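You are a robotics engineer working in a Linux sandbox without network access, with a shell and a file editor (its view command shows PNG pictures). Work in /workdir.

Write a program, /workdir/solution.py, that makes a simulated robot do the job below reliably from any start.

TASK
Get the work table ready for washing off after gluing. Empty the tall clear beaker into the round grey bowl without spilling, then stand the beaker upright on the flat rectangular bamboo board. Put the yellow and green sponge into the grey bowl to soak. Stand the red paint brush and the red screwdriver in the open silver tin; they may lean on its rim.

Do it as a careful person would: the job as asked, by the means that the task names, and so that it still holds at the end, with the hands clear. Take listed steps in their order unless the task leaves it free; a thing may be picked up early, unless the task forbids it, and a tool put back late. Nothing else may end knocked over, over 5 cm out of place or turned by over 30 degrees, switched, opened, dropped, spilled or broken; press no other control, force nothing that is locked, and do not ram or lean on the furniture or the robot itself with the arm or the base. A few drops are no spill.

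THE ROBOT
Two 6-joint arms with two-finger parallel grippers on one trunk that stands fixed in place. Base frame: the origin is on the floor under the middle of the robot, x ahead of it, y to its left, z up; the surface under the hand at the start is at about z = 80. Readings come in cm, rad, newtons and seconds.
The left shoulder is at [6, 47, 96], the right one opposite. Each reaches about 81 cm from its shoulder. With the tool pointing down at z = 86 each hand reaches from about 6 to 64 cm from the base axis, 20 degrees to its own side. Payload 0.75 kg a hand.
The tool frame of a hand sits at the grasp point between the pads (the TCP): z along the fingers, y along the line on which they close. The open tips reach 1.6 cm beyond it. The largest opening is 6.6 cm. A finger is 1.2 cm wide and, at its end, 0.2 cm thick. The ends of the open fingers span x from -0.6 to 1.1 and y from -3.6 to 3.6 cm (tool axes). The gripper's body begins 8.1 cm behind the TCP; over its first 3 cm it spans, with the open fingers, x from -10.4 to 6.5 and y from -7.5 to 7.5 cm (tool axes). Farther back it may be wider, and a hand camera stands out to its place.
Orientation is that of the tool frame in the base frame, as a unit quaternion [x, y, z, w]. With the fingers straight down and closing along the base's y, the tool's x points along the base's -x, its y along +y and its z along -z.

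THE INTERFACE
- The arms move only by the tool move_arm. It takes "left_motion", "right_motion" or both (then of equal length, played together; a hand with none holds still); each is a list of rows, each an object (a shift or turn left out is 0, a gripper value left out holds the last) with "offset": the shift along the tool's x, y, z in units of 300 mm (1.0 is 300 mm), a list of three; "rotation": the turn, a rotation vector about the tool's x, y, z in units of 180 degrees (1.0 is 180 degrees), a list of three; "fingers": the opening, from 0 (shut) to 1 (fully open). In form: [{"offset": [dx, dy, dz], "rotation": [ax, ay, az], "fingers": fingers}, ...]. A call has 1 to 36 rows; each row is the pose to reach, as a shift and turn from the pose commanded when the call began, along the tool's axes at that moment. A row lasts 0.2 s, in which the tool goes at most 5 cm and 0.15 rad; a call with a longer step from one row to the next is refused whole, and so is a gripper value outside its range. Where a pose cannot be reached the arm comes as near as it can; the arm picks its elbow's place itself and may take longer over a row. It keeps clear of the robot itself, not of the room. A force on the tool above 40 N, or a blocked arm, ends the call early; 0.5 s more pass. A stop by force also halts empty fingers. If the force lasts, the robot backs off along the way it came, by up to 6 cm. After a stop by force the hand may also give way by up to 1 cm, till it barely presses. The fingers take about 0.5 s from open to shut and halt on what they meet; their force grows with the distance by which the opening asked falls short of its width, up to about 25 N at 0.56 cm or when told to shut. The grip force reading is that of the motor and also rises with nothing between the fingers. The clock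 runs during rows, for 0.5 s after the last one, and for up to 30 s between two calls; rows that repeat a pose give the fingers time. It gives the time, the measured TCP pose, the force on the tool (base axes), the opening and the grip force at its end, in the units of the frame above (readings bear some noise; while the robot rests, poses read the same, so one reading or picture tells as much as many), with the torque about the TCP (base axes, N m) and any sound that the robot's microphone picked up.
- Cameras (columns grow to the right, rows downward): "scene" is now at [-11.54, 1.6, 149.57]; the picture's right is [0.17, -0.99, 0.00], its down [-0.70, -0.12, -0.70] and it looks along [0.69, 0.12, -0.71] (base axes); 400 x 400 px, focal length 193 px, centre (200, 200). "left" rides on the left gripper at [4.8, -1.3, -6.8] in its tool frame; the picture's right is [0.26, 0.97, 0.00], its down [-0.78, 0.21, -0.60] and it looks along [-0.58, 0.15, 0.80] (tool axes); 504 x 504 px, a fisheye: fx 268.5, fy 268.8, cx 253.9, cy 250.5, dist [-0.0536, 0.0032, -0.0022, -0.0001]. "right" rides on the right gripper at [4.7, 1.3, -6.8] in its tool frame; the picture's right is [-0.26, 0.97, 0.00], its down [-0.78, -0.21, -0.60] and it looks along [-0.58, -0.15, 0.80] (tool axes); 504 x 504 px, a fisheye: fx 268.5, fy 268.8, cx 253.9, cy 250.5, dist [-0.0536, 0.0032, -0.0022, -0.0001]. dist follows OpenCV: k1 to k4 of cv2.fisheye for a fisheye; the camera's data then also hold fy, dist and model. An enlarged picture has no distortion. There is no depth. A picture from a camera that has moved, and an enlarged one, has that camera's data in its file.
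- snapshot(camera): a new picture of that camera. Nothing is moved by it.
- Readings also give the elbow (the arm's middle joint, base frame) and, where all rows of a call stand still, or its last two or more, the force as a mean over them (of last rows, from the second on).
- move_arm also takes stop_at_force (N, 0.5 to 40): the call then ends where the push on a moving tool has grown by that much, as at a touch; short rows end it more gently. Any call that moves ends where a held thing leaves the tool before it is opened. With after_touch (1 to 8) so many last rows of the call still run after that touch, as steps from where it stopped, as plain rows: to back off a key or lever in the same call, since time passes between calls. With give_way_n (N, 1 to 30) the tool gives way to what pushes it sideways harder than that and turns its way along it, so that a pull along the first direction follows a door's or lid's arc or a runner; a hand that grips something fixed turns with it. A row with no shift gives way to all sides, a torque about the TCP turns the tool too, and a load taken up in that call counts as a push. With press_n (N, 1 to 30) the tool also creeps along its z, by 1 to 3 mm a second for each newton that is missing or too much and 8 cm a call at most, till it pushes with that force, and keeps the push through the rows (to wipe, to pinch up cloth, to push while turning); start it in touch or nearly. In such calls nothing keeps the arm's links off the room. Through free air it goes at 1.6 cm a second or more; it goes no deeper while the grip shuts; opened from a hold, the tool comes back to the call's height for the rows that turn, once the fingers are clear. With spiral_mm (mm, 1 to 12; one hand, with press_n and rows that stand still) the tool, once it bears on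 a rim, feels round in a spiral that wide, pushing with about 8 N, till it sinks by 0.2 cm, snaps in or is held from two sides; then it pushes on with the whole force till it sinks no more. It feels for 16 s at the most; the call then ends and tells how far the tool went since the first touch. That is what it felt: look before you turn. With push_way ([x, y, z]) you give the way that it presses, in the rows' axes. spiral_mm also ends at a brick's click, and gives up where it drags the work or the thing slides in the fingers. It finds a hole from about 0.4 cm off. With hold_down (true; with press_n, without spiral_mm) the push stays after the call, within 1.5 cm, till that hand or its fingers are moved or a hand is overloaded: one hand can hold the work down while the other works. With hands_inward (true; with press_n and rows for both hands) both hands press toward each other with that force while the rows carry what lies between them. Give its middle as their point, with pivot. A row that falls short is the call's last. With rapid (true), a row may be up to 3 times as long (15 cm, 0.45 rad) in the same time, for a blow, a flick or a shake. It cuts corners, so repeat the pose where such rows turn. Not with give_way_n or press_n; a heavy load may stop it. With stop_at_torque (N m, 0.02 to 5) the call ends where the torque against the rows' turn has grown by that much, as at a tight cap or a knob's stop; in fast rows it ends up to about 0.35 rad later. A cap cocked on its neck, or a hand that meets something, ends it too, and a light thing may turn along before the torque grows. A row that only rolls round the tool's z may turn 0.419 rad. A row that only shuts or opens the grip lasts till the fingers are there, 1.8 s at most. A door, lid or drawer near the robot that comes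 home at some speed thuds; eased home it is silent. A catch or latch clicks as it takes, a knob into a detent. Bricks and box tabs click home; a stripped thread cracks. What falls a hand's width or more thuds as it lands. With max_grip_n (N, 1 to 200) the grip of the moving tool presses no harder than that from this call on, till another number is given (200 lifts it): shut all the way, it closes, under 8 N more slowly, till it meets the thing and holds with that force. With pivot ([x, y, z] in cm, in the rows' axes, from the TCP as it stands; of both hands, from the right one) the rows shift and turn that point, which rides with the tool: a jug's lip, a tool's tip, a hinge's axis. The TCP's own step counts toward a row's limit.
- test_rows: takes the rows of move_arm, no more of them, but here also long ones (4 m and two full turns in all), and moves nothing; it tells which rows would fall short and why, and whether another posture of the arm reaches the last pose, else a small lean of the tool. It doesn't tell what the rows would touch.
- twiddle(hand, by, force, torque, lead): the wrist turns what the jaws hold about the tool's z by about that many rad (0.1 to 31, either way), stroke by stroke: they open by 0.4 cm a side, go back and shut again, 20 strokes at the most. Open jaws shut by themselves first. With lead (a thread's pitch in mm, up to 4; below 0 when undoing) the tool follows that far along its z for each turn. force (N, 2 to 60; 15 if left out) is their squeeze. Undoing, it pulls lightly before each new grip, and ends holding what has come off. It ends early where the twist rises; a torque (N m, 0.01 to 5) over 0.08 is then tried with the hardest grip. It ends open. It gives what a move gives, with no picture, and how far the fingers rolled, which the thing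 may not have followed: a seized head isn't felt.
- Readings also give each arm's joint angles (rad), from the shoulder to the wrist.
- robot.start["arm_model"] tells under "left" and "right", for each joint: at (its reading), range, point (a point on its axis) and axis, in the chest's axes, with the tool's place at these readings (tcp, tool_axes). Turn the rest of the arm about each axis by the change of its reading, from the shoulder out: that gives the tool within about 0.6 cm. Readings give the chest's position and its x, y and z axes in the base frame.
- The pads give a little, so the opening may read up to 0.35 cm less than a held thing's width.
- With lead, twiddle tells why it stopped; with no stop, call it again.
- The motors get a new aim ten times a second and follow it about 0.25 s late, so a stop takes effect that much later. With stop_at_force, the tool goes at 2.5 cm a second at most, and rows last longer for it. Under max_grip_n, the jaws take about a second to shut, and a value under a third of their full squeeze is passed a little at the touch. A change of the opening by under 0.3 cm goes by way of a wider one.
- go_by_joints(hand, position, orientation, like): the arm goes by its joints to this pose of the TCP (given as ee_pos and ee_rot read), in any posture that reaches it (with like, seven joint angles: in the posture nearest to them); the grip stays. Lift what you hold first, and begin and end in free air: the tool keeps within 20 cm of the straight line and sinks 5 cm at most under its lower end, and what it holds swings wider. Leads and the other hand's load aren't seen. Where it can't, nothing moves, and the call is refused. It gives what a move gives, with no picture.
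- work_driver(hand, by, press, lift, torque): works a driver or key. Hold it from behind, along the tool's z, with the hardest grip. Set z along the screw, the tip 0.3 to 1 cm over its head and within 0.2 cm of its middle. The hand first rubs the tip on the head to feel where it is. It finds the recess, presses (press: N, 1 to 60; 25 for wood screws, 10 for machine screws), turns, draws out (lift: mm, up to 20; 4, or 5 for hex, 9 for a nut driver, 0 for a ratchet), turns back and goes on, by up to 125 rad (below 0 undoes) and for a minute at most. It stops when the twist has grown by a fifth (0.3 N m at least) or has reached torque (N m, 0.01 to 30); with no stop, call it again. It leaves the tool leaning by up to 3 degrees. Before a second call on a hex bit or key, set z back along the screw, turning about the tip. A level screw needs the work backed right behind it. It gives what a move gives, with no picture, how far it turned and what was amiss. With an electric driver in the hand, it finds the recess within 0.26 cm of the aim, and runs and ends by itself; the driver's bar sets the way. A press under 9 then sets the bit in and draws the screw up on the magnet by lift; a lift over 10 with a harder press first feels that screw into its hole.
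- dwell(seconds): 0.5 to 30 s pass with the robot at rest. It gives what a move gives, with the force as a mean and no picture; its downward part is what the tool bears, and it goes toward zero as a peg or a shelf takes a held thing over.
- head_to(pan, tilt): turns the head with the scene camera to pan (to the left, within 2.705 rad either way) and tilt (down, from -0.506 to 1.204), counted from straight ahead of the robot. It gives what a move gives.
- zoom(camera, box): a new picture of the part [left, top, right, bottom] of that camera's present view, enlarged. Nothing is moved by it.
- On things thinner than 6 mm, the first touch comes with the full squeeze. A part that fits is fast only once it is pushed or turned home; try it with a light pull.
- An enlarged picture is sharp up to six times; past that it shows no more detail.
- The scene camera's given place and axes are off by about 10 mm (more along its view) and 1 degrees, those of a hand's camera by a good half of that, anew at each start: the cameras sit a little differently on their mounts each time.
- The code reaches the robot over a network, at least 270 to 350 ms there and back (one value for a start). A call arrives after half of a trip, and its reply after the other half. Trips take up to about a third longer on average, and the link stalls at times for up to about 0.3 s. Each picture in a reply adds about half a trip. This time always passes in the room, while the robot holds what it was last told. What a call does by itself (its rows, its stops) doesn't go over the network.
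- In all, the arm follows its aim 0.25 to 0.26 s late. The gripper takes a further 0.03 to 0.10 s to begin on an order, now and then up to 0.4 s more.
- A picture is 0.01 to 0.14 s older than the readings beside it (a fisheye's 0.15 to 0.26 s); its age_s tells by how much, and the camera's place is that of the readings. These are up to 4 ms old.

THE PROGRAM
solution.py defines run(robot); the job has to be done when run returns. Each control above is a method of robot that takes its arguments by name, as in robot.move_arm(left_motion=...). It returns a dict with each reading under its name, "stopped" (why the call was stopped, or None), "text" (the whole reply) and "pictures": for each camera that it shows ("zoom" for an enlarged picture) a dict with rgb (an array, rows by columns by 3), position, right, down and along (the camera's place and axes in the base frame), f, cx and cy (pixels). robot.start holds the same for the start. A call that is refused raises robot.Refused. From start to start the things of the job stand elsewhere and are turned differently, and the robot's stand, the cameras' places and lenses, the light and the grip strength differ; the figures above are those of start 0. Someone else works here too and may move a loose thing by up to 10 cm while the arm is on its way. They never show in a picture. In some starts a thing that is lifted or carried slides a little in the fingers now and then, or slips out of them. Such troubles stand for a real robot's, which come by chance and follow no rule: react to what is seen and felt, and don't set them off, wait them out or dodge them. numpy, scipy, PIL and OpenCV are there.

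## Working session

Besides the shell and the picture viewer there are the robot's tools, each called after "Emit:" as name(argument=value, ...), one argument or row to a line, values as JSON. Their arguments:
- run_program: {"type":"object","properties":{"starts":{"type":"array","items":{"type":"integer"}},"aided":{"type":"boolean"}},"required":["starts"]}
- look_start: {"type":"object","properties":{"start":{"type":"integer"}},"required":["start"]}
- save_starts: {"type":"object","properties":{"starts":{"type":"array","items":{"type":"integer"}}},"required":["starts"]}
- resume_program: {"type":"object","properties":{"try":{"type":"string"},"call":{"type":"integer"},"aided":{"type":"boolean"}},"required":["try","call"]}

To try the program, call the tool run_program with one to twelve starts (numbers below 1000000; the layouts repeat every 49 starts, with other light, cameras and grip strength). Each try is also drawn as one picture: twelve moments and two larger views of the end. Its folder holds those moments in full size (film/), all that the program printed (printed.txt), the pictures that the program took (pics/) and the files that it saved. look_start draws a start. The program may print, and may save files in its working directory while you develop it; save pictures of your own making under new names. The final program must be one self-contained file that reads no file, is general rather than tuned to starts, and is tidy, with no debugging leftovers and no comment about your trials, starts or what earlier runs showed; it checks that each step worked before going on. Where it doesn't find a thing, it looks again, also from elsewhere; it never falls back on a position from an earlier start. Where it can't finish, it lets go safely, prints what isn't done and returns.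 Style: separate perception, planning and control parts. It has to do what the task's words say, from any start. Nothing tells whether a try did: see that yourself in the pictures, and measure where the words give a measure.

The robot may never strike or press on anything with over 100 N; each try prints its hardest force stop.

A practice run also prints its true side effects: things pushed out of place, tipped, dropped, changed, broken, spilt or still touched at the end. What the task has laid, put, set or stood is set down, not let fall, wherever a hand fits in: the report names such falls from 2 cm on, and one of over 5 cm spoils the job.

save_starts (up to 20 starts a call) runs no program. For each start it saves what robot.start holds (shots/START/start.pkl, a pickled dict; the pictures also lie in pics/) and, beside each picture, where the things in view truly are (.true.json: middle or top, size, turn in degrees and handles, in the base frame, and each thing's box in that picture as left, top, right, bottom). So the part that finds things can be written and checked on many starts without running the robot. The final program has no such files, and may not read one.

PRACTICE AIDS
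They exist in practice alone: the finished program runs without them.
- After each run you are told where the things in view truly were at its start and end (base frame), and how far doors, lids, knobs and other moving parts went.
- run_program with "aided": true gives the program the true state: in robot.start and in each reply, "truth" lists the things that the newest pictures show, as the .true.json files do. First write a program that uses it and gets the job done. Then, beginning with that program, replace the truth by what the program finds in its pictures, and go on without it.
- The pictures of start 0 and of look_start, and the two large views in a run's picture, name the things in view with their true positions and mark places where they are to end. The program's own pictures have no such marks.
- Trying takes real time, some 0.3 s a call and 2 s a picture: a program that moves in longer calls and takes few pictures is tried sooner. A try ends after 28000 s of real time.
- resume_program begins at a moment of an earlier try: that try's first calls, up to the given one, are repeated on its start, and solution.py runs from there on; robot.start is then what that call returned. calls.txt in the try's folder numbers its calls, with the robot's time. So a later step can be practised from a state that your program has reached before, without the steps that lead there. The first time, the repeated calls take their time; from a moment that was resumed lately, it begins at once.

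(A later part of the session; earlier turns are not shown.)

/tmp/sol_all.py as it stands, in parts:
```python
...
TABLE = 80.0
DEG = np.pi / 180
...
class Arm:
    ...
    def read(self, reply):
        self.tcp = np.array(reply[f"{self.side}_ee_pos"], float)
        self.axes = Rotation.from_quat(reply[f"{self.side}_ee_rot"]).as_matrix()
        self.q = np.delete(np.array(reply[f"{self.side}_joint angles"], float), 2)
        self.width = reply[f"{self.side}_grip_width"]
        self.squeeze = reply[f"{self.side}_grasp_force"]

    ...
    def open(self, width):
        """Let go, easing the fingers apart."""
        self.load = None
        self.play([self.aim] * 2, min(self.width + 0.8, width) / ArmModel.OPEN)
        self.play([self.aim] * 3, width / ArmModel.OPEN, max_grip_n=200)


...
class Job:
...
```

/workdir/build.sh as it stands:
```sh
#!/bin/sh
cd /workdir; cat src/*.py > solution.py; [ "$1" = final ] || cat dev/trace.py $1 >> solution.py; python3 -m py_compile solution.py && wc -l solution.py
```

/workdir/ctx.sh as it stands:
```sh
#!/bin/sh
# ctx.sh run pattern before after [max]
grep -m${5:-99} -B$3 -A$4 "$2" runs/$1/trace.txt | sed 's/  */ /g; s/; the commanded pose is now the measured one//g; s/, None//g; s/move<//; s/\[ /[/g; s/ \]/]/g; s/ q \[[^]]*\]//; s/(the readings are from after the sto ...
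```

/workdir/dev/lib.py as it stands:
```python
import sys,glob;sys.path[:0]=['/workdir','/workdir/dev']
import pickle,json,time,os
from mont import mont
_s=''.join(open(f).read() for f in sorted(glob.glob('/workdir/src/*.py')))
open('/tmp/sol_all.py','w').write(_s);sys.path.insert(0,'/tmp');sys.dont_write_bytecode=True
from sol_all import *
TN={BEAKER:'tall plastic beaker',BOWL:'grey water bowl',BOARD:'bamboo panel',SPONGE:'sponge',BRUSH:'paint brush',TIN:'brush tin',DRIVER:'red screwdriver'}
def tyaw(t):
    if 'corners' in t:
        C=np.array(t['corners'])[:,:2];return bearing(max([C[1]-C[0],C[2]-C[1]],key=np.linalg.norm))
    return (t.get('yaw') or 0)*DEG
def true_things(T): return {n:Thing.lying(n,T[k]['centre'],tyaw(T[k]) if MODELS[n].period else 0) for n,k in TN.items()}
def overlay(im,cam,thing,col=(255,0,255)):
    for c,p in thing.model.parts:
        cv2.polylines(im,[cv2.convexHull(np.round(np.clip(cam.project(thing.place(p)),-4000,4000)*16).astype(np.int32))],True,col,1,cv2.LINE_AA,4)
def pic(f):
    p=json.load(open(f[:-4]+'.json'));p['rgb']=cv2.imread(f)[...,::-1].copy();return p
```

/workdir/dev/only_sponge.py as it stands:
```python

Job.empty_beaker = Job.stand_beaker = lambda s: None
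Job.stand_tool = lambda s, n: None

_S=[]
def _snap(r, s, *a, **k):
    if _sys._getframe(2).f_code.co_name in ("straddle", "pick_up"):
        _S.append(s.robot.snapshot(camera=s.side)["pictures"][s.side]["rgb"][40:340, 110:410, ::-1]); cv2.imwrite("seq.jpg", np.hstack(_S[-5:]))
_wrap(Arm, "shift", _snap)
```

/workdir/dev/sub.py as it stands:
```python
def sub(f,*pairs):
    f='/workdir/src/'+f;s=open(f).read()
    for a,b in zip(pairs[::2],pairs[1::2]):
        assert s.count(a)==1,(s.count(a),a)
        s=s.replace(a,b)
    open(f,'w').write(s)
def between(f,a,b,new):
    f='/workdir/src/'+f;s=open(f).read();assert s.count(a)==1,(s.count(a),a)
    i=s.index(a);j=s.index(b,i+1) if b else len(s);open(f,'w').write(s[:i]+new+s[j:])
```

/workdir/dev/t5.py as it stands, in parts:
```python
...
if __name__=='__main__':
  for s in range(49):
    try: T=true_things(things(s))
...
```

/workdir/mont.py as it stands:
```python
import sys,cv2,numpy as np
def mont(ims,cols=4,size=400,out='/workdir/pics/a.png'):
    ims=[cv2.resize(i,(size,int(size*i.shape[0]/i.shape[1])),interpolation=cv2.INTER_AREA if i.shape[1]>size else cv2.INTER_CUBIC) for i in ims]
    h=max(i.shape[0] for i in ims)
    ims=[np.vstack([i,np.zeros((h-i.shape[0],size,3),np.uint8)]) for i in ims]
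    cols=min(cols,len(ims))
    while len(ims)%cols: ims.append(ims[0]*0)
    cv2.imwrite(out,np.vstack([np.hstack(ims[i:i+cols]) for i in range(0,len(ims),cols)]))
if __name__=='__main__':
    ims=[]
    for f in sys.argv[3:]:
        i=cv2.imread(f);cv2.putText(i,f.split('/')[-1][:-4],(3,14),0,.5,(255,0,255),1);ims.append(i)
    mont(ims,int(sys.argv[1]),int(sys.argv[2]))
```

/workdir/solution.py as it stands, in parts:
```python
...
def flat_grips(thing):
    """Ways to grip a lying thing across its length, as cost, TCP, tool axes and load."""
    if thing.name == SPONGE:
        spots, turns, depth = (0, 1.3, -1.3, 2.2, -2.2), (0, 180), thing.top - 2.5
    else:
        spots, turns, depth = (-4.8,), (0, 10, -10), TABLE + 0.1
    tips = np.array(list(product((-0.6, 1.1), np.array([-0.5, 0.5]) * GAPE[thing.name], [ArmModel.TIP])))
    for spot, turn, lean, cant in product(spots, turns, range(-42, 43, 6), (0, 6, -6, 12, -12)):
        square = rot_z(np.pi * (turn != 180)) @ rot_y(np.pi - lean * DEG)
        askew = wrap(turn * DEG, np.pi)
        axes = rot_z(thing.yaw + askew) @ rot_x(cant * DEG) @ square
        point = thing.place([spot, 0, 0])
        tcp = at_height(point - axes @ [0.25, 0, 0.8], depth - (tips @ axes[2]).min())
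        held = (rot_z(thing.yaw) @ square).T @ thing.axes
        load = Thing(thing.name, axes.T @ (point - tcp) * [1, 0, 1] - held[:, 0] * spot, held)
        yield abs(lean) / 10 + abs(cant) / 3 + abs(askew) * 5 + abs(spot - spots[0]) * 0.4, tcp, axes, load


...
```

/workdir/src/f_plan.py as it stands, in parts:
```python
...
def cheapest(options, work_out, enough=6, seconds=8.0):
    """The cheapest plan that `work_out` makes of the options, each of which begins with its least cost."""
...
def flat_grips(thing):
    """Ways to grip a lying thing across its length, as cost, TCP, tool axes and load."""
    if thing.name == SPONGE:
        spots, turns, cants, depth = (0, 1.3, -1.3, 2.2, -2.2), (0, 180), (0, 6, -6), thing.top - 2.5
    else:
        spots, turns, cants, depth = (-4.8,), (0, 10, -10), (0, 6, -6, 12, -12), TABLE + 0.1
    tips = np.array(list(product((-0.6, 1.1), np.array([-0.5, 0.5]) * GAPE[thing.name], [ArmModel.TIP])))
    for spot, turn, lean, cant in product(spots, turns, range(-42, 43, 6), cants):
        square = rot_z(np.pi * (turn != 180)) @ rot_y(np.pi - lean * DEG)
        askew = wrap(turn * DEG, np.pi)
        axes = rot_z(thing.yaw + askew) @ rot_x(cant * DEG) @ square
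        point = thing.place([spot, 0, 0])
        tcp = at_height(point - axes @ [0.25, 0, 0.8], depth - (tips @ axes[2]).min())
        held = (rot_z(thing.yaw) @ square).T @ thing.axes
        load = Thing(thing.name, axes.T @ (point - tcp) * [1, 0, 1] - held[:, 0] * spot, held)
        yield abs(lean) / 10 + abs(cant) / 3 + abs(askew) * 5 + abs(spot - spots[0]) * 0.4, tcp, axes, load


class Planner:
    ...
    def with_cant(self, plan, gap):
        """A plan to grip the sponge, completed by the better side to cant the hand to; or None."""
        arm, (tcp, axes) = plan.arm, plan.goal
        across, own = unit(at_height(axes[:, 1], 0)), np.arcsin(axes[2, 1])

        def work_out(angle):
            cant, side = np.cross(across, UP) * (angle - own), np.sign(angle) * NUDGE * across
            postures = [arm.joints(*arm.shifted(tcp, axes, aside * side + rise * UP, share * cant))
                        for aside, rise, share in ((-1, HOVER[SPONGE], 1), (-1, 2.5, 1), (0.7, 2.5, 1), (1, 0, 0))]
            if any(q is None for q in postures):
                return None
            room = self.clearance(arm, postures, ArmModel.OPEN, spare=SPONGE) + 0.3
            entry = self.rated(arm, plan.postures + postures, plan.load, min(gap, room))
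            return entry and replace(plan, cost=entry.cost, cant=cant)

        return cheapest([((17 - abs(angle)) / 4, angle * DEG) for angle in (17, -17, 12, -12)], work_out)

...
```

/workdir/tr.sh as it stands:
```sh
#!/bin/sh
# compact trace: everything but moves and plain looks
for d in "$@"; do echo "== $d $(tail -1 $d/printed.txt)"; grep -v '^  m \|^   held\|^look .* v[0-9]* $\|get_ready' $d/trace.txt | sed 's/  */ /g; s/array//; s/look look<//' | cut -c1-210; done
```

```bash
cd /workdir/dev && python3 - <<'EOF'
from sub import *
sub('f_plan.py','''        spots, turns, cants, depth = (0, 1.3, -1.3, 2.2, -2.2), (0, 180), (0, 6, -6), thing.top - 2.5
    else:
        spots, turns, cants, depth = (-4.8,), (0, 10, -10), (0, 6, -6, 12, -12), TABLE + 0.1
''','''        spots, turns, depth = (0, 1.3, -1.3, 2.2, -2.2), (0, 180), thing.top - 2.5
    else:
        spots, turns, depth = (-4.8,), (0, 10, -10), TABLE + 0.1
''','range(-42, 43, 6), cants):','range(-42, 43, 6), (0, 6, -6, 12, -12)):',
'''        return cheapest([((17 - abs(angle)) / 4, angle * DEG) for angle in (17, -17, 12, -12)], work_out)''',
'''        return cheapest([((17 - abs(angle)) / 4, angle * DEG + own / 3) for angle in (17, -17, 12, -12)
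                         if angle * own > -0.1], work_out)''')
s=open('only_sponge.py').read().replace('Job.empty_beaker = Job.stand_beaker = lambda s: None\n','');open('only_sponge.py','w').write(s)
s=open('t5.py').read().replace("for s in range(49):","for s in list(map(int,sys.argv[1:])) or range(49):");open('t5.py','w').write(s)
EOF
cd ..; timeout 500 python3 dev/t5.py 2 7 14 16 20 23 26 31 34 38 39 46| grep "("; ./build.sh dev/only_sponge.py
```

```text
2  | l(-36,0)8.1 s56.9>1.9 s54.6 3s |  | 
7  | l(6,6)5.3 s56.9>0.8 s55.1 2s |  | 
14  | l(-6,12)9.0 s57.5>1.1 s55.0 2s |  | 
16  | l(0,6)4.0 s56.4>0.8 s55.3 |  | 
20  | l(-6,0)6.9 s58.0>1.6 s55.0 2s |  | 
23  | l(18,0)4.8 s56.7>1.4 s55.1 2s |  | 
26  | l(0,0)4.8 s57.7>0.9 s55.0 |  | 
31  | l(-6,-12)10.9 s58.1>1.2 s56.1 |  | 
34  | RELOC r(30,0)19.1 s59.0[39.  3.] | l(18,0)5.4 s52.7>3.1 s55.0 28s |  | 
38  | l(-42,6)10.0 s56.2>2.2 s49.4 5s |  | 
39  | l(-36,6)9.6 s56.6>1.8 s53.8 4s |  | r(-18,-6)4.7 s56.2>0.0 s41.1
46  | l(-42,6)9.2 s55.4>2.2 s53.6 4s | r(24,0)5.2 s42.9>0.0 s43.4 | 
1685 solution.py
```

Emit:
run_program(
  starts=[14,31,28,46,20,34],
  aided=true,
)

```text
start 14: the program ran to its end; ended at 148 s after 91 calls; force stops 0; side effects: none; picture: runs/019_start14/film.png
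truly, at the start (base frame, cm): tall plastic beaker middle [40.6, 23.2, 86.0], turned -171.0 degrees; grey water bowl middle [60.0, 25.0, 83.0], turned -90.0 degrees; bamboo panel middle [41.9, 42.6, 80.9], turned 98.0 degrees; sponge middle [51.0, 5.9, 81.6]; paint brush middle [45.7, -21.4, 80.6], turned 168.0 degrees; brush tin middle [55.8, -5.5, 84.2], turned 170.0 degrees; grey sander stand middle [76.7, 176.6, 37.5], turned -90.0 degrees; red screwdriver middle [50.7, -33.2, 81.1], turned -127.0 degrees
truly, at the end (base frame, cm): tall plastic beaker middle [42.1, 42.8, 87.9], turned -154.0 degrees; grey water bowl middle [60.0, 25.0, 83.0], turned -90.0 degrees; bamboo panel middle [41.9, 42.6, 80.9], turned 98.0 degrees; sponge middle [53.3, 4.2, 81.6]; paint brush middle [45.7, -21.4, 80.6], turned 168.0 degrees; brush tin middle [55.8, -5.5, 84.2], turned 170.0 degrees; grey sander stand middle [76.7, 176.6, 37.5], turned -90.0 degrees; red screwdriver middle [50.7, -33.2, 81.1], turned -127.0 degrees; front parallel clamp handle middle [36.3, 67.7, 84.4], turned to 0.0 degrees (shut -2880.0, open 2880.0)
truly, parts that move: long trigger clamp trigger turns from 0 (shut) to 22 (open) degrees: -0 at the start, -0 to -0 on the way, -0 at the end; long trigger clamp jaw slides from 0 (shut) to 610 (open) mm: 444.8 at the start, 444.8 to 444.8 on the way, 444.8 at the end; front parallel clamp handle turns from -2880 (shut) to 2880 (open) degrees: 0 at the start, 0 to 0 on the way, 0 at the end; green trigger clamp jaw slides from 0 (shut) to 150 (open) mm: 120 at the start, 120 to 120 on the way, 120 at the end; green trigger clamp trigger turns from 0 (shut) to 22 (open) degrees: -0 at the start, -0 to -0 on the way, -0 at the end; green trigger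 clamp release button slides from 0 (shut) to 5 (open) mm: -0 at the start, -0 to -0 on the way, -0 at the end; front parallel clamp jaw slides from 0 (shut) to 600 (open) mm: 444.9 at the start, 444.9 to 444.9 on the way, 444.9 at the end; side parallel clamp jaw slides from 0 (shut) to 660 (open) mm: 626.3 at the start, 626.3 to 626.3 on the way, 626.3 at the end
Trouble: the sponge is no longer between the fingers.
Trouble: there is no free grip on the sponge.
Trouble: there is no free grip on the sponge.
Trouble: there is no free grip on the sponge.
Trouble: there is no free grip on the sponge.
Not done: put the sponge into the bowl; stand the paint brush in the tin; stand the screwdriver in the tin.

start 31: the program ran to its end; ended at 155 s after 84 calls; force stops 0; side effects: none; picture: runs/019_start31/film.png
truly, at the start (base frame, cm): tall plastic beaker middle [43.8, 30.1, 86.0], turned -178.0 degrees; grey water bowl middle [60.0, 30.0, 83.0], turned -90.0 degrees; bamboo panel middle [44.8, 46.7, 80.9], turned 174.0 degrees; sponge middle [54.5, 9.2, 81.6]; paint brush middle [43.7, -5.2, 80.6], turned 30.0 degrees; brush tin middle [58.0, -7.2, 84.2], turned 116.0 degrees; grey sander stand middle [76.8, 181.6, 37.5], turned -90.0 degrees; red screwdriver middle [47.6, -20.1, 81.1], turned 8.0 degrees
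truly, at the end (base frame, cm): tall plastic beaker middle [44.8, 46.5, 87.9], turned -157.0 degrees; grey water bowl middle [60.0, 30.0, 83.0], turned -90.0 degrees; bamboo panel middle [44.8, 46.7, 80.9], turned 174.0 degrees; sponge middle [60.3, 30.9, 82.0]; paint brush middle [43.7, -5.2, 80.6], turned 30.0 degrees; brush tin middle [58.0, -7.2, 84.2], turned 116.0 degrees; red screwdriver middle [47.6, -20.1, 81.1], turned 8.0 degrees
truly, parts that move: long trigger clamp trigger turns from 0 (shut) to 22 (open) degrees: -0 at the start, -0 to -0 on the way, -0 at the end; green trigger clamp jaw slides from 0 (shut) to 150 (open) mm: 120 at the start, 120 to 120 on the way, 120 at the end; green trigger clamp trigger turns from 0 (shut) to 22 (open) degrees: -0 at the start, -0 to -0 on the way, -0 at the end; green trigger clamp release button slides from 0 (shut) to 5 (open) mm: -0 at the start, -0 to -0 on the way, -0 at the end; front parallel clamp handle turns from -2880 (shut) to 2880 (open) degrees: 0 at the start, 0 to 0 on the way, 0 at the end; front parallel clamp release button slides from 0 (shut) to 5 (open) mm: -0 at the start, -0 to -0 on the way, -0 at the end; front parallel clamp jaw slides from 0 (shut) to 600 (open) mm: 444.9 at the start, 444.9 to 444.9 on the way, 444.9 at the end; side parallel clamp jaw slides from 0 (shut) to 660 (open) mm: 626.3 at the start, 626.3 to 626.3 on the way, 626.3 at the end
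The job is done.

start 28: the program ran to its end; ended at 435 s after 266 calls; force stops 0; side effects: none; picture: runs/019_start28/film.png
truly, at the start (base frame, cm): tall plastic beaker middle [35.9, 29.7, 86.0], turned -15.0 degrees; grey water bowl middle [55.0, 30.0, 83.0], turned -90.0 degrees; bamboo panel middle [44.0, 49.1, 80.9], turned -155.0 degrees; sponge middle [46.6, 1.2, 81.6]; paint brush middle [33.8, 0.2, 80.6], turned 67.0 degrees; brush tin middle [51.7, -13.0, 84.2], turned -133.0 degrees; grey sander stand middle [71.7, 181.6, 37.5], turned -90.0 degrees; red screwdriver middle [43.3, -27.2, 81.1], turned 169.0 degrees
truly, at the end (base frame, cm): tall plastic beaker middle [44.1, 48.0, 87.9], turned 19.0 degrees; grey water bowl middle [55.1, 29.6, 83.0], turned -91.0 degrees; bamboo panel middle [44.0, 49.1, 80.9], turned -155.0 degrees; sponge middle [55.3, 29.7, 83.6]; paint brush middle [33.8, 0.2, 80.6], turned 67.0 degrees; brush tin middle [51.7, -13.0, 84.2], turned -133.0 degrees; red screwdriver middle [43.3, -27.2, 81.1], turned 169.0 degrees
truly, parts that move: long trigger clamp trigger turns from 0 (shut) to 22 (open) degrees: -0 at the start, -0 to -0 on the way, -0 at the end; green trigger clamp jaw slides from 0 (shut) to 150 (open) mm: 120 at the start, 120 to 120 on the way, 120 at the end; green trigger clamp trigger turns from 0 (shut) to 22 (open) degrees: -0 at the start, -0 to -0 on the way, -0 at the end; green trigger clamp release button slides from 0 (shut) to 5 (open) mm: -0 at the start, -0 to -0 on the way, -0 at the end; front parallel clamp handle turns from -2880 (shut) to 2880 (open) degrees: 0 at the start, 0 to 0 on the way, 0 at the end; front parallel clamp jaw slides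 from 0 (shut) to 600 (open) mm: 444.9 at the start, 444.9 to 444.9 on the way, 444.9 at the end; side parallel clamp jaw slides from 0 (shut) to 660 (open) mm: 626.3 at the start, 626.3 to 626.3 on the way, 626.3 at the end
Trouble: the sponge keeps moving.
The job is done.

start 46: the program ran to its end; ended at 220 s after 113 calls; force stops 0; side effects: none; picture: runs/019_start46/film.png
truly, at the start (base frame, cm): tall plastic beaker middle [44.9, 19.8, 86.0], turned -125.0 degrees; grey water bowl middle [60.0, 20.0, 83.0], turned -90.0 degrees; bamboo panel middle [58.2, 39.6, 80.9], turned 84.0 degrees; sponge middle [54.6, 0.9, 81.6]; paint brush middle [50.9, -21.5, 80.6], turned -4.0 degrees; brush tin middle [46.9, -12.2, 84.2], turned 9.0 degrees; grey sander stand middle [76.8, 171.6, 37.5], turned -90.0 degrees; red screwdriver middle [44.3, -39.5, 81.1], turned -100.0 degrees
truly, at the end (base frame, cm): tall plastic beaker middle [59.3, 35.8, 87.9], turned -5.0 degrees; grey water bowl middle [60.0, 20.0, 83.0], turned -90.0 degrees; bamboo panel middle [58.2, 39.6, 80.9], turned 84.0 degrees; sponge middle [59.5, 19.1, 82.0]; paint brush middle [50.9, -21.5, 80.6], turned -4.0 degrees; brush tin middle [46.9, -12.2, 84.2], turned 9.0 degrees; grey sander stand middle [76.8, 171.6, 37.5], turned -90.0 degrees; red screwdriver middle [44.3, -39.5, 81.1], turned -100.0 degrees; long trigger clamp release button middle [31.3, 66.7, 108.1], slid to -0.0 (shut 0.0, open 0.5); long trigger clamp jaw middle [31.3, 72.9, 107.8], slid to 44.48 (shut 0.0, open 61.0); front parallel clamp handle middle [36.3, 62.7, 84.4], turned to 0.0 degrees (shut -2880.0, open 2880.0); side parallel clamp jaw middle [27.0, 72.4, 88.6], slid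 to 62.63 (shut 0.0, open 66.0)
truly, parts that move: long trigger clamp jaw slides from 0 (shut) to 610 (open) mm: 444.8 at the start, 444.8 to 444.8 on the way, 444.8 at the end; front parallel clamp handle turns from -2880 (shut) to 2880 (open) degrees: 0 at the start, 0 to 0 on the way, 0 at the end; front parallel clamp release button slides from 0 (shut) to 5 (open) mm: -0 at the start, -0 to -0 on the way, -0 at the end; side parallel clamp release button slides from 0 (shut) to 5 (open) mm: -0 at the start, -0 to -0 on the way, -0 at the end; side parallel clamp jaw slides from 0 (shut) to 660 (open) mm: 626.3 at the start, 626.3 to 626.3 on the way, 626.3 at the end; long trigger clamp release button slides from 0 (shut) to 5 (open) mm: -0 at the start, -0 to -0 on the way, -0 at the end; green trigger clamp jaw slides from 0 (shut) to 150 (open) mm: 120 at the start, 120 to 120 on the way, 120 at the end; green trigger clamp trigger turns from 0 (shut) to 22 (open) degrees: -0 at the start, -0 to -0 on the way, -0 at the end
The job is done.

start 20: the program ran to its end; ended at 193 s after 100 calls; force stops 0; side effects: none; picture: runs/019_start20/film.png
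truly, at the start (base frame, cm): tall plastic beaker middle [45.7, 21.4, 86.0], turned -14.0 degrees; grey water bowl middle [60.0, 25.0, 83.0], turned -90.0 degrees; bamboo panel middle [54.7, 43.6, 80.9], turned 166.0 degrees; sponge middle [46.3, 6.6, 81.6]; paint brush middle [46.7, -4.7, 80.6], turned -5.0 degrees; brush tin middle [56.2, -15.1, 84.2], turned 153.0 degrees; red screwdriver middle [44.0, -28.8, 81.1], turned -133.0 degrees
truly, at the end (base frame, cm): tall plastic beaker middle [55.6, 43.5, 87.9], turned 5.0 degrees; grey water bowl middle [60.0, 25.0, 83.0], turned -90.0 degrees; bamboo panel middle [54.7, 43.6, 80.9], turned 166.0 degrees; sponge middle [60.7, 25.2, 82.0]; paint brush middle [46.7, -4.7, 80.6], turned -5.0 degrees; brush tin middle [56.2, -15.1, 84.2], turned 153.0 degrees; grey sander stand middle [76.8, 176.6, 37.5], turned -90.0 degrees; red screwdriver middle [44.0, -28.8, 81.1], turned -133.0 degrees
truly, parts that move: long trigger clamp trigger turns from 0 (shut) to 22 (open) degrees: -0 at the start, -0 to -0 on the way, -0 at the end; long trigger clamp jaw slides from 0 (shut) to 610 (open) mm: 444.8 at the start, 444.8 to 444.8 on the way, 444.8 at the end; front parallel clamp handle turns from -2880 (shut) to 2880 (open) degrees: 0 at the start, 0 to 0 on the way, 0 at the end; green trigger clamp jaw slides from 0 (shut) to 150 (open) mm: 120 at the start, 120 to 120 on the way, 120 at the end; green trigger clamp trigger turns from 0 (shut) to 22 (open) degrees: -0 at the start, -0 to -0 on the way, -0 at the end; green trigger clamp release button slides from 0 (shut) to 5 (open) mm: -0 at the start, -0 to -0 on the way, -0 at the end; front parallel clamp release button slides from 0 (shut) to 5 (open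) mm: -0 at the start, -0 to -0 on the way, -0 at the end
Trouble: the beaker is no longer between the fingers.
The job is done.

start 34: the program ran to its end; ended at 279 s after 124 calls; force stops 0; side effects: none; picture: runs/019_start34/film.png
truly, at the start (base frame, cm): tall plastic beaker middle [38.8, 1.1, 86.0], turned 96.0 degrees; grey water bowl middle [60.0, 10.0, 83.0], turned -90.0 degrees; bamboo panel middle [50.3, 29.5, 80.9], turned -30.0 degrees; sponge middle [54.9, -4.4, 81.6]; paint brush middle [42.1, -18.6, 80.6], turned 1.0 degrees; brush tin middle [57.6, -31.3, 84.2], turned 131.0 degrees; grey sander stand middle [76.7, 161.6, 37.5], turned -90.0 degrees; red screwdriver middle [41.9, -38.5, 81.1], turned 170.0 degrees
truly, at the end (base frame, cm): tall plastic beaker middle [50.1, 30.2, 87.9], turned -10.0 degrees; grey water bowl middle [59.8, 10.4, 83.0], turned -91.0 degrees; bamboo panel middle [50.3, 29.5, 80.9], turned -30.0 degrees; sponge middle [60.4, 10.1, 82.0]; paint brush middle [42.1, -18.6, 80.6], turned 1.0 degrees; brush tin middle [57.6, -31.3, 84.2], turned 131.0 degrees; grey sander stand middle [76.7, 161.6, 37.5], turned -90.0 degrees; red screwdriver middle [41.9, -38.5, 81.1], turned 170.0 degrees; long trigger clamp release button middle [31.3, 56.7, 108.1], slid to -0.0 (shut 0.0, open 0.5); long trigger clamp trigger middle [31.3, 58.7, 112.8], turned to -0.0 degrees (shut 0.0, open 22.0); long trigger clamp jaw middle [31.3, 62.9, 107.8], slid to 44.48 (shut 0.0, open 61.0); front parallel clamp handle middle [36.3, 52.7, 84.4], turned to 0.0 degrees (shut -2880.0, open 2880.0); side parallel clamp jaw middle [27.0, 62.4, 88.6], slid to 62.63 (shut 0.0, open 66.0); short trigger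 clamp middle [28.4, 71.6, 84.3], turned -54.0 degrees; side parallel clamp handle middle [17.2, 66.8, 88.7], turned to -0.0 degrees (shut -2880.0, open 2880.0); front parallel clamp jaw middle [32.0, 62.6, 84.4], slid to 44.49 (shut 0.0, open 60.0)
truly, parts that move: long trigger clamp release button slides from 0 (shut) to 5 (open) mm: -0 at the start, -0 to -0 on the way, -0 at the end; long trigger clamp trigger turns from 0 (shut) to 22 (open) degrees: -0 at the start, -0 to -0 on the way, -0 at the end; long trigger clamp jaw slides from 0 (shut) to 610 (open) mm: 444.8 at the start, 444.8 to 444.8 on the way, 444.8 at the end; side parallel clamp release button slides from 0 (shut) to 5 (open) mm: -0 at the start, -0 to -0 on the way, -0 at the end; front parallel clamp handle turns from -2880 (shut) to 2880 (open) degrees: 0 at the start, 0 to 0 on the way, 0 at the end; side parallel clamp jaw slides from 0 (shut) to 660 (open) mm: 626.3 at the start, 626.3 to 626.3 on the way, 626.3 at the end; front parallel clamp release button slides from 0 (shut) to 5 (open) mm: -0 at the start, -0 to -0 on the way, -0 at the end; green trigger clamp jaw slides from 0 (shut) to 150 (open) mm: 120 at the start, 120 to 120 on the way, 120 at the end
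The job is done.
```

```bash
cd /workdir; ./tr.sh runs/019_* | grep -v "^near\|^paling\|PICK beaker"; python3 - <<'EOF'
import cv2,glob,numpy as np
ims=[cv2.imread(f) for f in sorted(glob.glob('/workdir/runs/019_*/seq.jpg'))]
cv2.imwrite('/workdir/pics/a.png',cv2.resize(np.vstack([np.pad(i,((0,0),(0,1500-i.shape[1]),(0,0))) for i in ims]),None,fx=.8,fy=.8))
EOF
```

```text
== runs/019_start14 Not done: put the sponge into the bowl; stand the paint brush in the tin; stand the screwdriver in the tin.
touch True 91.93 81.52
PICK sponge left cost 8.9 lean [-6. 12.]
stayed<pick_up v16 [('sponge', [51.5, 5.3, 81.6], 53)]
TROUBLE the sponge is no longer between the fingers
survey<recover v17 [('sponge', [53.2, 4.2, 81.6], 50)]
TROUBLE there is no free grip on the sponge
TROUBLE there is no free grip on the sponge
TROUBLE there is no free grip on the sponge
TROUBLE there is no free grip on the sponge
cpu 12
== runs/019_start20 The job is done.
TROUBLE the beaker is no longer between the fingers
survey<recover v08 [('beaker', [47.6, 19.4, 86.0], 0)]
touch True 91.94 81.6
PICK sponge left cost 7.0 lean [-6. -0.]
stayed<pick_up v23 [('sponge', [46.6, 6.3, 81.6], 39)]
touch False 83.78 80.74
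share_of_bowl 0.28
cpu 9
== runs/019_start28 The job is done.
touch True 92.18 81.82
PICK sponge left cost 3.7 lean [-18. -0.]
stayed<pick_up v16 [('sponge', None)]
survey<need v17 [('sponge', [46.5, 1.2, 81.6], -45)]
PICK sponge left cost 3.7 lean [-18. -0.]
stayed<pick_up v24 [('sponge', None)]
survey<need v25 [('sponge', [46.2, 0.6, 81.6], -43)]
PICK sponge left cost 3.8 lean [-18. -0.]
stayed<pick_up v32 [('sponge', None)]
survey<need v33 [('sponge', [46.2, 0.4, 81.6], -42)]
PICK sponge left cost 4.0 lean [-18. -0.]
stayed<pick_up v40 [('sponge', None)]
survey<need v41 [('sponge', [46.0, -0.1, 81.6], 137)]
PICK sponge left cost 4.4 lean [-18. 0.]
stayed<pick_up v48 [('sponge', [45.4, 0.7, 81.6], 39)]
PICK sponge left cost 7.8 lean [-0. 12.]
unmoved<pick_up v49 [('sponge', [45.7, -0.7, 81.6], 133)]
PICK sponge left cost 4.7 lean [-24. 0.]
stayed<pick_up v53 [('sponge', None)]
survey<need v54 [('sponge', [57.0, 63.0, 81.6], 42)]
PICK sponge left cost 1.0 lean [-0. -0.]
unmoved<pick_up v58 [('sponge', [57.9, 42.5, 81.6], 146)]
PICK sponge left cost 3.9 lean [-0. 0.]
stayed<pick_up v63 [('sponge', None)]
survey<need v64 [('sponge', [56.7, 40.9, 83.0], 137), ('bowl', [55.1, 29.4, 83.0], 0)]
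PICK sponge left cost 1.2 lean [-0. 0.]
TROUBLE the sponge keeps moving
touch False 85.66 80.54
share_of_bowl 0.49
cpu 45
== runs/019_start31 The job is done.
touch True 91.95 81.58
PICK sponge left cost 10.7 lean [ -6. -12.]
stayed<pick_up v16 [('sponge', [55.5, 8.6, 81.6], 50)]
touch False 83.94 80.81
share_of_bowl 0.24
cpu 8
== runs/019_start34 The job is done.
touch True 92.16 81.78
PICK sponge right cost 25.3 lean [30. 0.]
stayed<pick_up v16 [('sponge', [55.3, -4.1, 81.6], 96)]
touch False 81.78 79.35
survey<lay_down v17 [('sponge', [41.5, -8.3, 81.6], -44)]
PICK sponge left cost 9.1 lean [30. 0.]
touch True 84.09 81.68
share_of_bowl 0.24
cpu 43
== runs/019_start46 The job is done.
touch True 92.98 82.67
PICK sponge left cost 9.1 lean [-42. 6.]
stayed<pick_up v17 [('sponge', None)]
survey<need v18 [('sponge', [55.0, 1.1, 81.6], 98)]
PICK sponge left cost 9.1 lean [-42. 6.]
stayed<pick_up v26 [('sponge', [56.4, 0.9, 81.6], 102)]
touch False 85.32 80.79
share_of_bowl 0.21
cpu 17
```

View /workdir/pics/a.png

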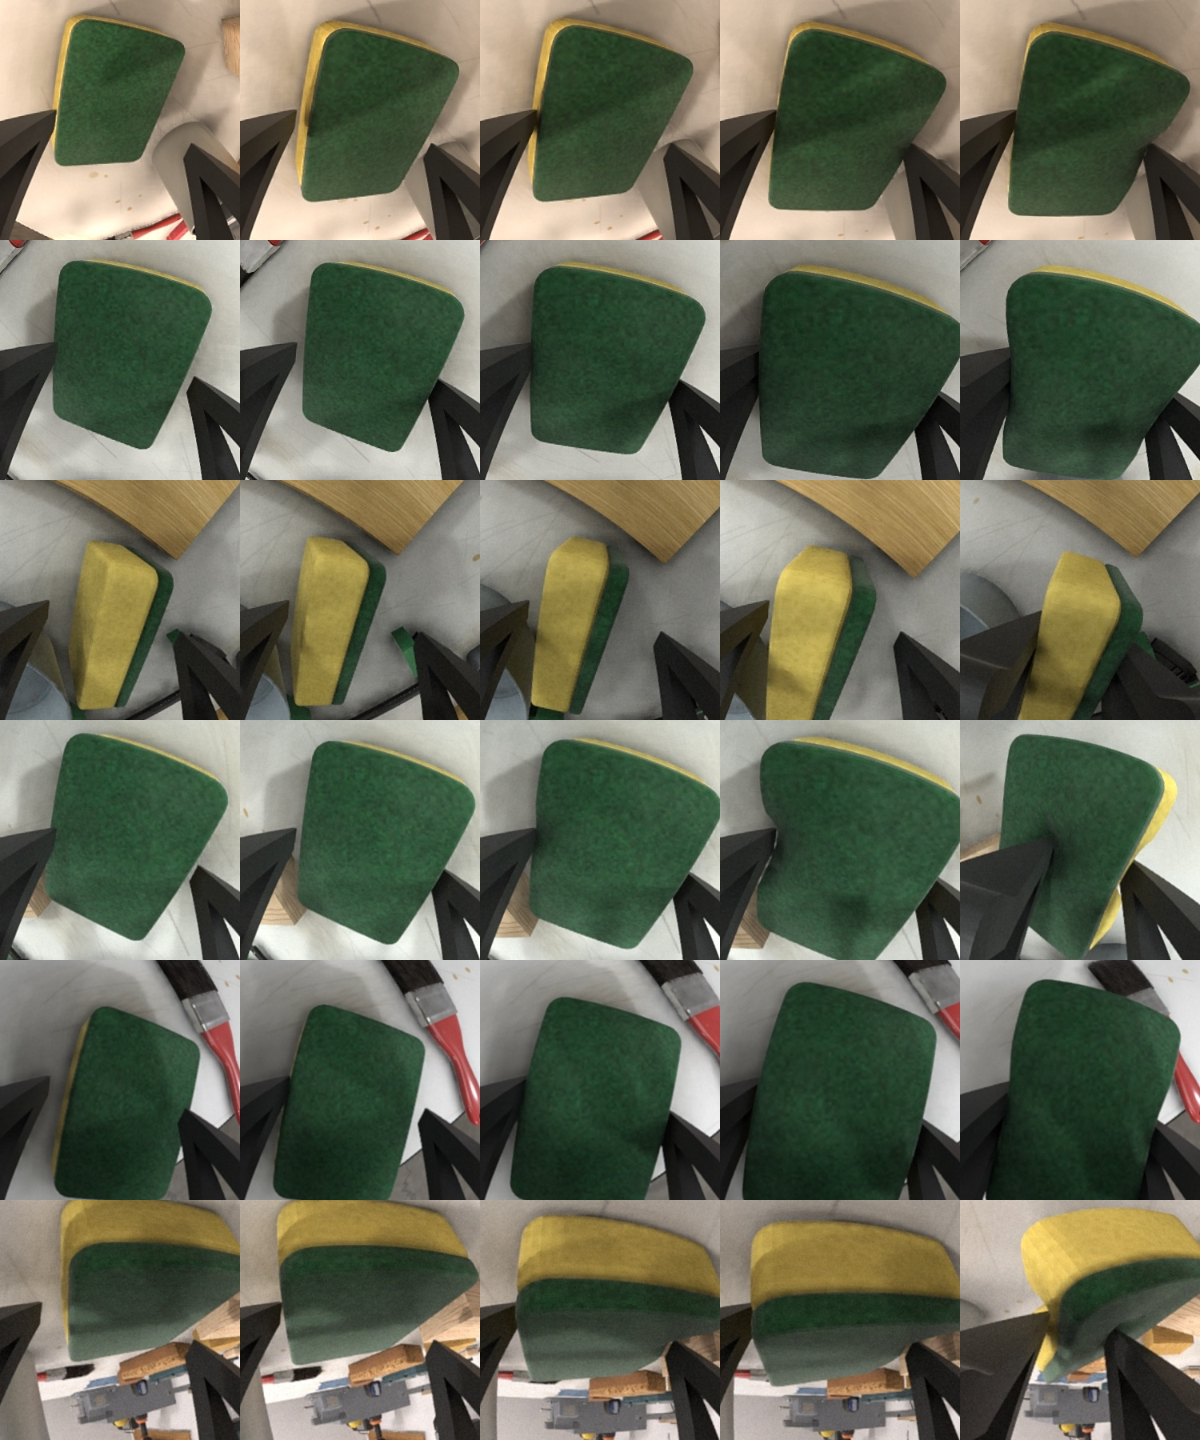

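```bash
cd /workdir && for s in 28 14 31; do ./ctx.sh 019_start$s "PICK sponge" 0 19 1 | grep "^ m" | tail -n +4 | cut -c6-; echo; done; ./ctx.sh 019_start20 TROUBLE 5 3 1| cut -c6-;  python3 mont.py 4 350 $(ls runs/019_start28/pics/*left.png | sed -n 4,10p) runs/019_start28/v16_look.jpg
```

```text
106.2 shift<straddle [47.3 1.9 84.8] err [0.06 0.17 0.07] F [2. -2. 6.] w 6.59 0.1 sp 55.7 ([46.6, 1.2, 81.6])
108.5 shift<straddle [46.5 1.2 84.7] err [-0.18 -0.01 -0.13] F [-5. 5. 4.] w 6.59 0.1 sp 55.5 ([46.2, 0.7, 81.6])
112.0 shift<straddle [46. 0.8 83.7] err [-0.22 -0.07 0.36] F [3. -2. 1.] w 6.59 0.0 sp 55.4 ([46.1, 0.7, 81.7])
113.9 shift<pick_up [46. 0.8 82.6] err [-0.32 -0.14 0.47] F [-2. 2. 8.] w 6.59 0.9 sp 55.3 ([46.0, 0.5, 82.0])
117.8 shift<pick_up [46. 0.8 86.8] err [-0.18 -0.39 0.53] F [0. -2. -9.] w 6.59 0.1 sp 56.0 ([46.6, 1.2, 81.6])
120.3 pick_up<take [45.4 2.4 93.6] err [-0.02 0.41 -0.11] F [3. -4. -7.] w 6.59 0.2 sp 55.7 ([46.6, 1.2, 81.6])
125.2 travel<step_aside [24. 36. 114.] err [0.04 -0.07 -0.22] F [9. -6. 6.] w 6.59 0.0 sp 43.3 ([46.6, 1.2, 81.6])
134.7 travel<pick_up [45.5 2.4 93.6] err [-0.04 -0.27 -0.] F [-1. 2. 4.] w 6.59 0.0 sp 55.9 ([46.6, 1.2, 81.6])
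138.0 pick_up<take [46.5 1.2 86.8] err [-0.03 -0.23 0.48] F [-10. 9. 3.] w 6.59 0.2 sp 55.9 ([46.6, 1.2, 81.6])

108.0 shift<straddle [50. 6.4 84.6] err [-0.12 -0.11 0.03] F [6. -4. 6.] w 6.59 0.1 sp 53.1 ([51.0, 5.9, 81.6])
110.3 shift<straddle [50.9 5.7 84.5] err [-0.17 -0.29 0.16] F [-21. 17. 1.] w 6.59 0.0 sp 54.2 ([51.5, 5.4, 81.6])
112.7 shift<straddle [51.2 5.5 83.6] err [-0.01 -0.14 0.28] F [-24. 21. 1.] w 6.59 0.1 sp 57.4 ([51.6, 5.3, 81.6])
114.2 shift<pick_up [51.2 5.5 83.1] err [0.07 -0.14 0.43] F [6. -6. 6.] w 6.59 0.1 sp 57.4 ([51.6, 5.3, 81.6])
118.4 grip<pick_up<take [51.2 5.5 83.1] err [0.09 -0.13 0.] F [10. -8. 6.] w 4.74 4.0 sp 57.4 ([51.7, 5.3, 81.6])
119.6 grip<pick_up<take [51.2 5.5 83.1] err [0.08 -0.12 -0.03] F [8. -7. 7.] w 4.74 4.0 sp 57.4 ([51.7, 5.3, 81.6])
121.8 shift<pick_up [51.2 5.5 87.3] err [0.12 -0.12 -1.47] F [-12. 11. -0.] w 3.59 0.0 sp 57.8 STOP stopped in row 7 (left hand): the held thing left the tool; ([52.7, 4.6, 82.3])
124.3 open<recover [51.4 5.4 85.7] err [-0.09 0.04 -0.04] F [-12. 10. -5.] w 4.4 0.0 sp 57.8 ([53.3, 4.2, 81.6])
125.9 open<recover [51.4 5.4 85.7] err [-0.07 0.01 0.01] F [2. -2. -2.] w 6.59 0.0 sp 57.8 ([53.3, 4.2, 81.6])
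128.8 shift<recover [50. 6.6 96.7] err [0.17 -0.06 0.68] F [12. -10. -4.] w 6.59 0.1 sp 59.0 ([53.3, 4.2, 81.6])
133.5 travel<step_aside [24. 36. 114.] err [0.01 -0.08 -0.04] F [9. -7. 9.] w 6.59 0.1 sp 43.4 ([53.3, 4.2, 81.6])

105.2 shift<straddle [53.7 10. 84.6] err [-0.26 -0.14 -0.12] F [2. -2. 6.] w 6.6 0.1 sp 53.6 ([54.5, 9.2, 81.6])
107.6 shift<straddle [54.5 9.3 84.5] err [-0.11 -0.3 0.14] F [-18. 14. 2.] w 6.6 0.0 sp 54.7 ([55.1, 8.8, 81.6])
109.7 shift<straddle [54.9 9. 83.5] err [-0.05 -0.36 0.39] F [-20. 17. 0.] w 6.6 0.0 sp 58.2 ([55.2, 8.7, 81.7])
111.4 shift<pick_up [54.9 9. 83.1] err [-0.09 -0.3 -0.22] F [-3. 3. 2.] w 6.6 0.1 sp 58.0 ([55.3, 8.7, 81.7])
116.0 grip<pick_up<take [54.9 9. 83.1] err [-0.18 -0.36 -0.06] F [-10. 10. 2.] w 5.05 3.7 sp 58.1 ([55.2, 8.7, 81.8])
117.8 grip<pick_up<take [54.9 9. 83.1] err [-0.14 -0.34 -0.04] F [-10. 9. 2.] w 4.88 3.9 sp 58.0 ([55.2, 8.7, 81.8])
120.5 shift<pick_up [54.9 9. 87.3] err [-0.07 -0.46 0.98] F [5. -5. -6.] w 3.33 2.7 sp 58.8 ([55.9, 8.1, 85.8])
123.1 pick_up<take [53. 10.5 94.1] err [-0.37 -0.22 0.] F [6. -5. -6.] w 2.87 4.0 sp 58.0 ([53.9, 9.8, 91.7])
128.2 travel<bring [58.5 30.4 94.7] err [-0.19 -0.11 0.26] F [22. -8. 1.] w 2.87 3.2 sp 56.1 ([58.0, 29.7, 92.3])
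132.0 shift<let_go [60.3 30. 88.7] err [0.12 -0.18 0.13] F [-21. 6. -0.] w 2.87 4.1 sp 56.3 ([60.2, 29.2, 86.2])

20.4 shift<pick_up [48.3 17.7 90.3] err [-0.27 -0.23 -0.14] F [3. -2. 6.] w 3.99 0.0 sp 53.3 ([45.7, 21.4, 86.0], -14.0, 0, [80.0, 92.0])
look<stayed<pick_up v07 
24.0 grip<pick_up<take [48.3 17.7 90.3] err [-0.27 -0.15 -0.35] F [-7. 4. 2.] w 0.4 27.3 sp 53.2 ([46.0, 21.2, 86.0], -16.0, 0, [80.0, 92.0])
25.2 grip<pick_up<take [48.3 17.7 90.3] err [-0.27 -0.15 -0.35] F [-6. 3. 3.] w 0.4 26.9 sp 53.2 ([46.0, 21.2, 86.0], -16.0, 0, [80.0, 92.0])
28.3 shift<pick_up [48.3 17.7 95.3] err [-0.16 -0.34 0.56] F [1. -0. -8.] w 0.0 21.2 sp 55.0 ([47.2, 19.3, 86.0], -23.0, 0, [80.0, 92.0])
LE the beaker is no longer between the fingers
29.8 open<recover [48.3 17.7 95.3] err [-0.16 -0.32 0.77] F [-2. 1. -7.] w 0.79 0.0 sp 55.0 ([47.2, 19.3, 86.0], -23.0, 0, [80.0, 92.0])
31.4 open<recover [48.3 17.7 95.3] err [-0.09 -0.29 0.88] F [-2. 2. -7.] w 3.99 0.1 sp 55.1 ([47.2, 19.3, 86.0], -23.0, 0, [80.0, 92.0])
32.8 shift<recover [48.3 17.7 99.1] err [-0.14 -0.25 0.36] F [-0. 1. -8.] w 3.99 0.0 sp 56.3 ([47.2, 19.3, 86.0], -23.0, 0, [80.0, 92.0])
```

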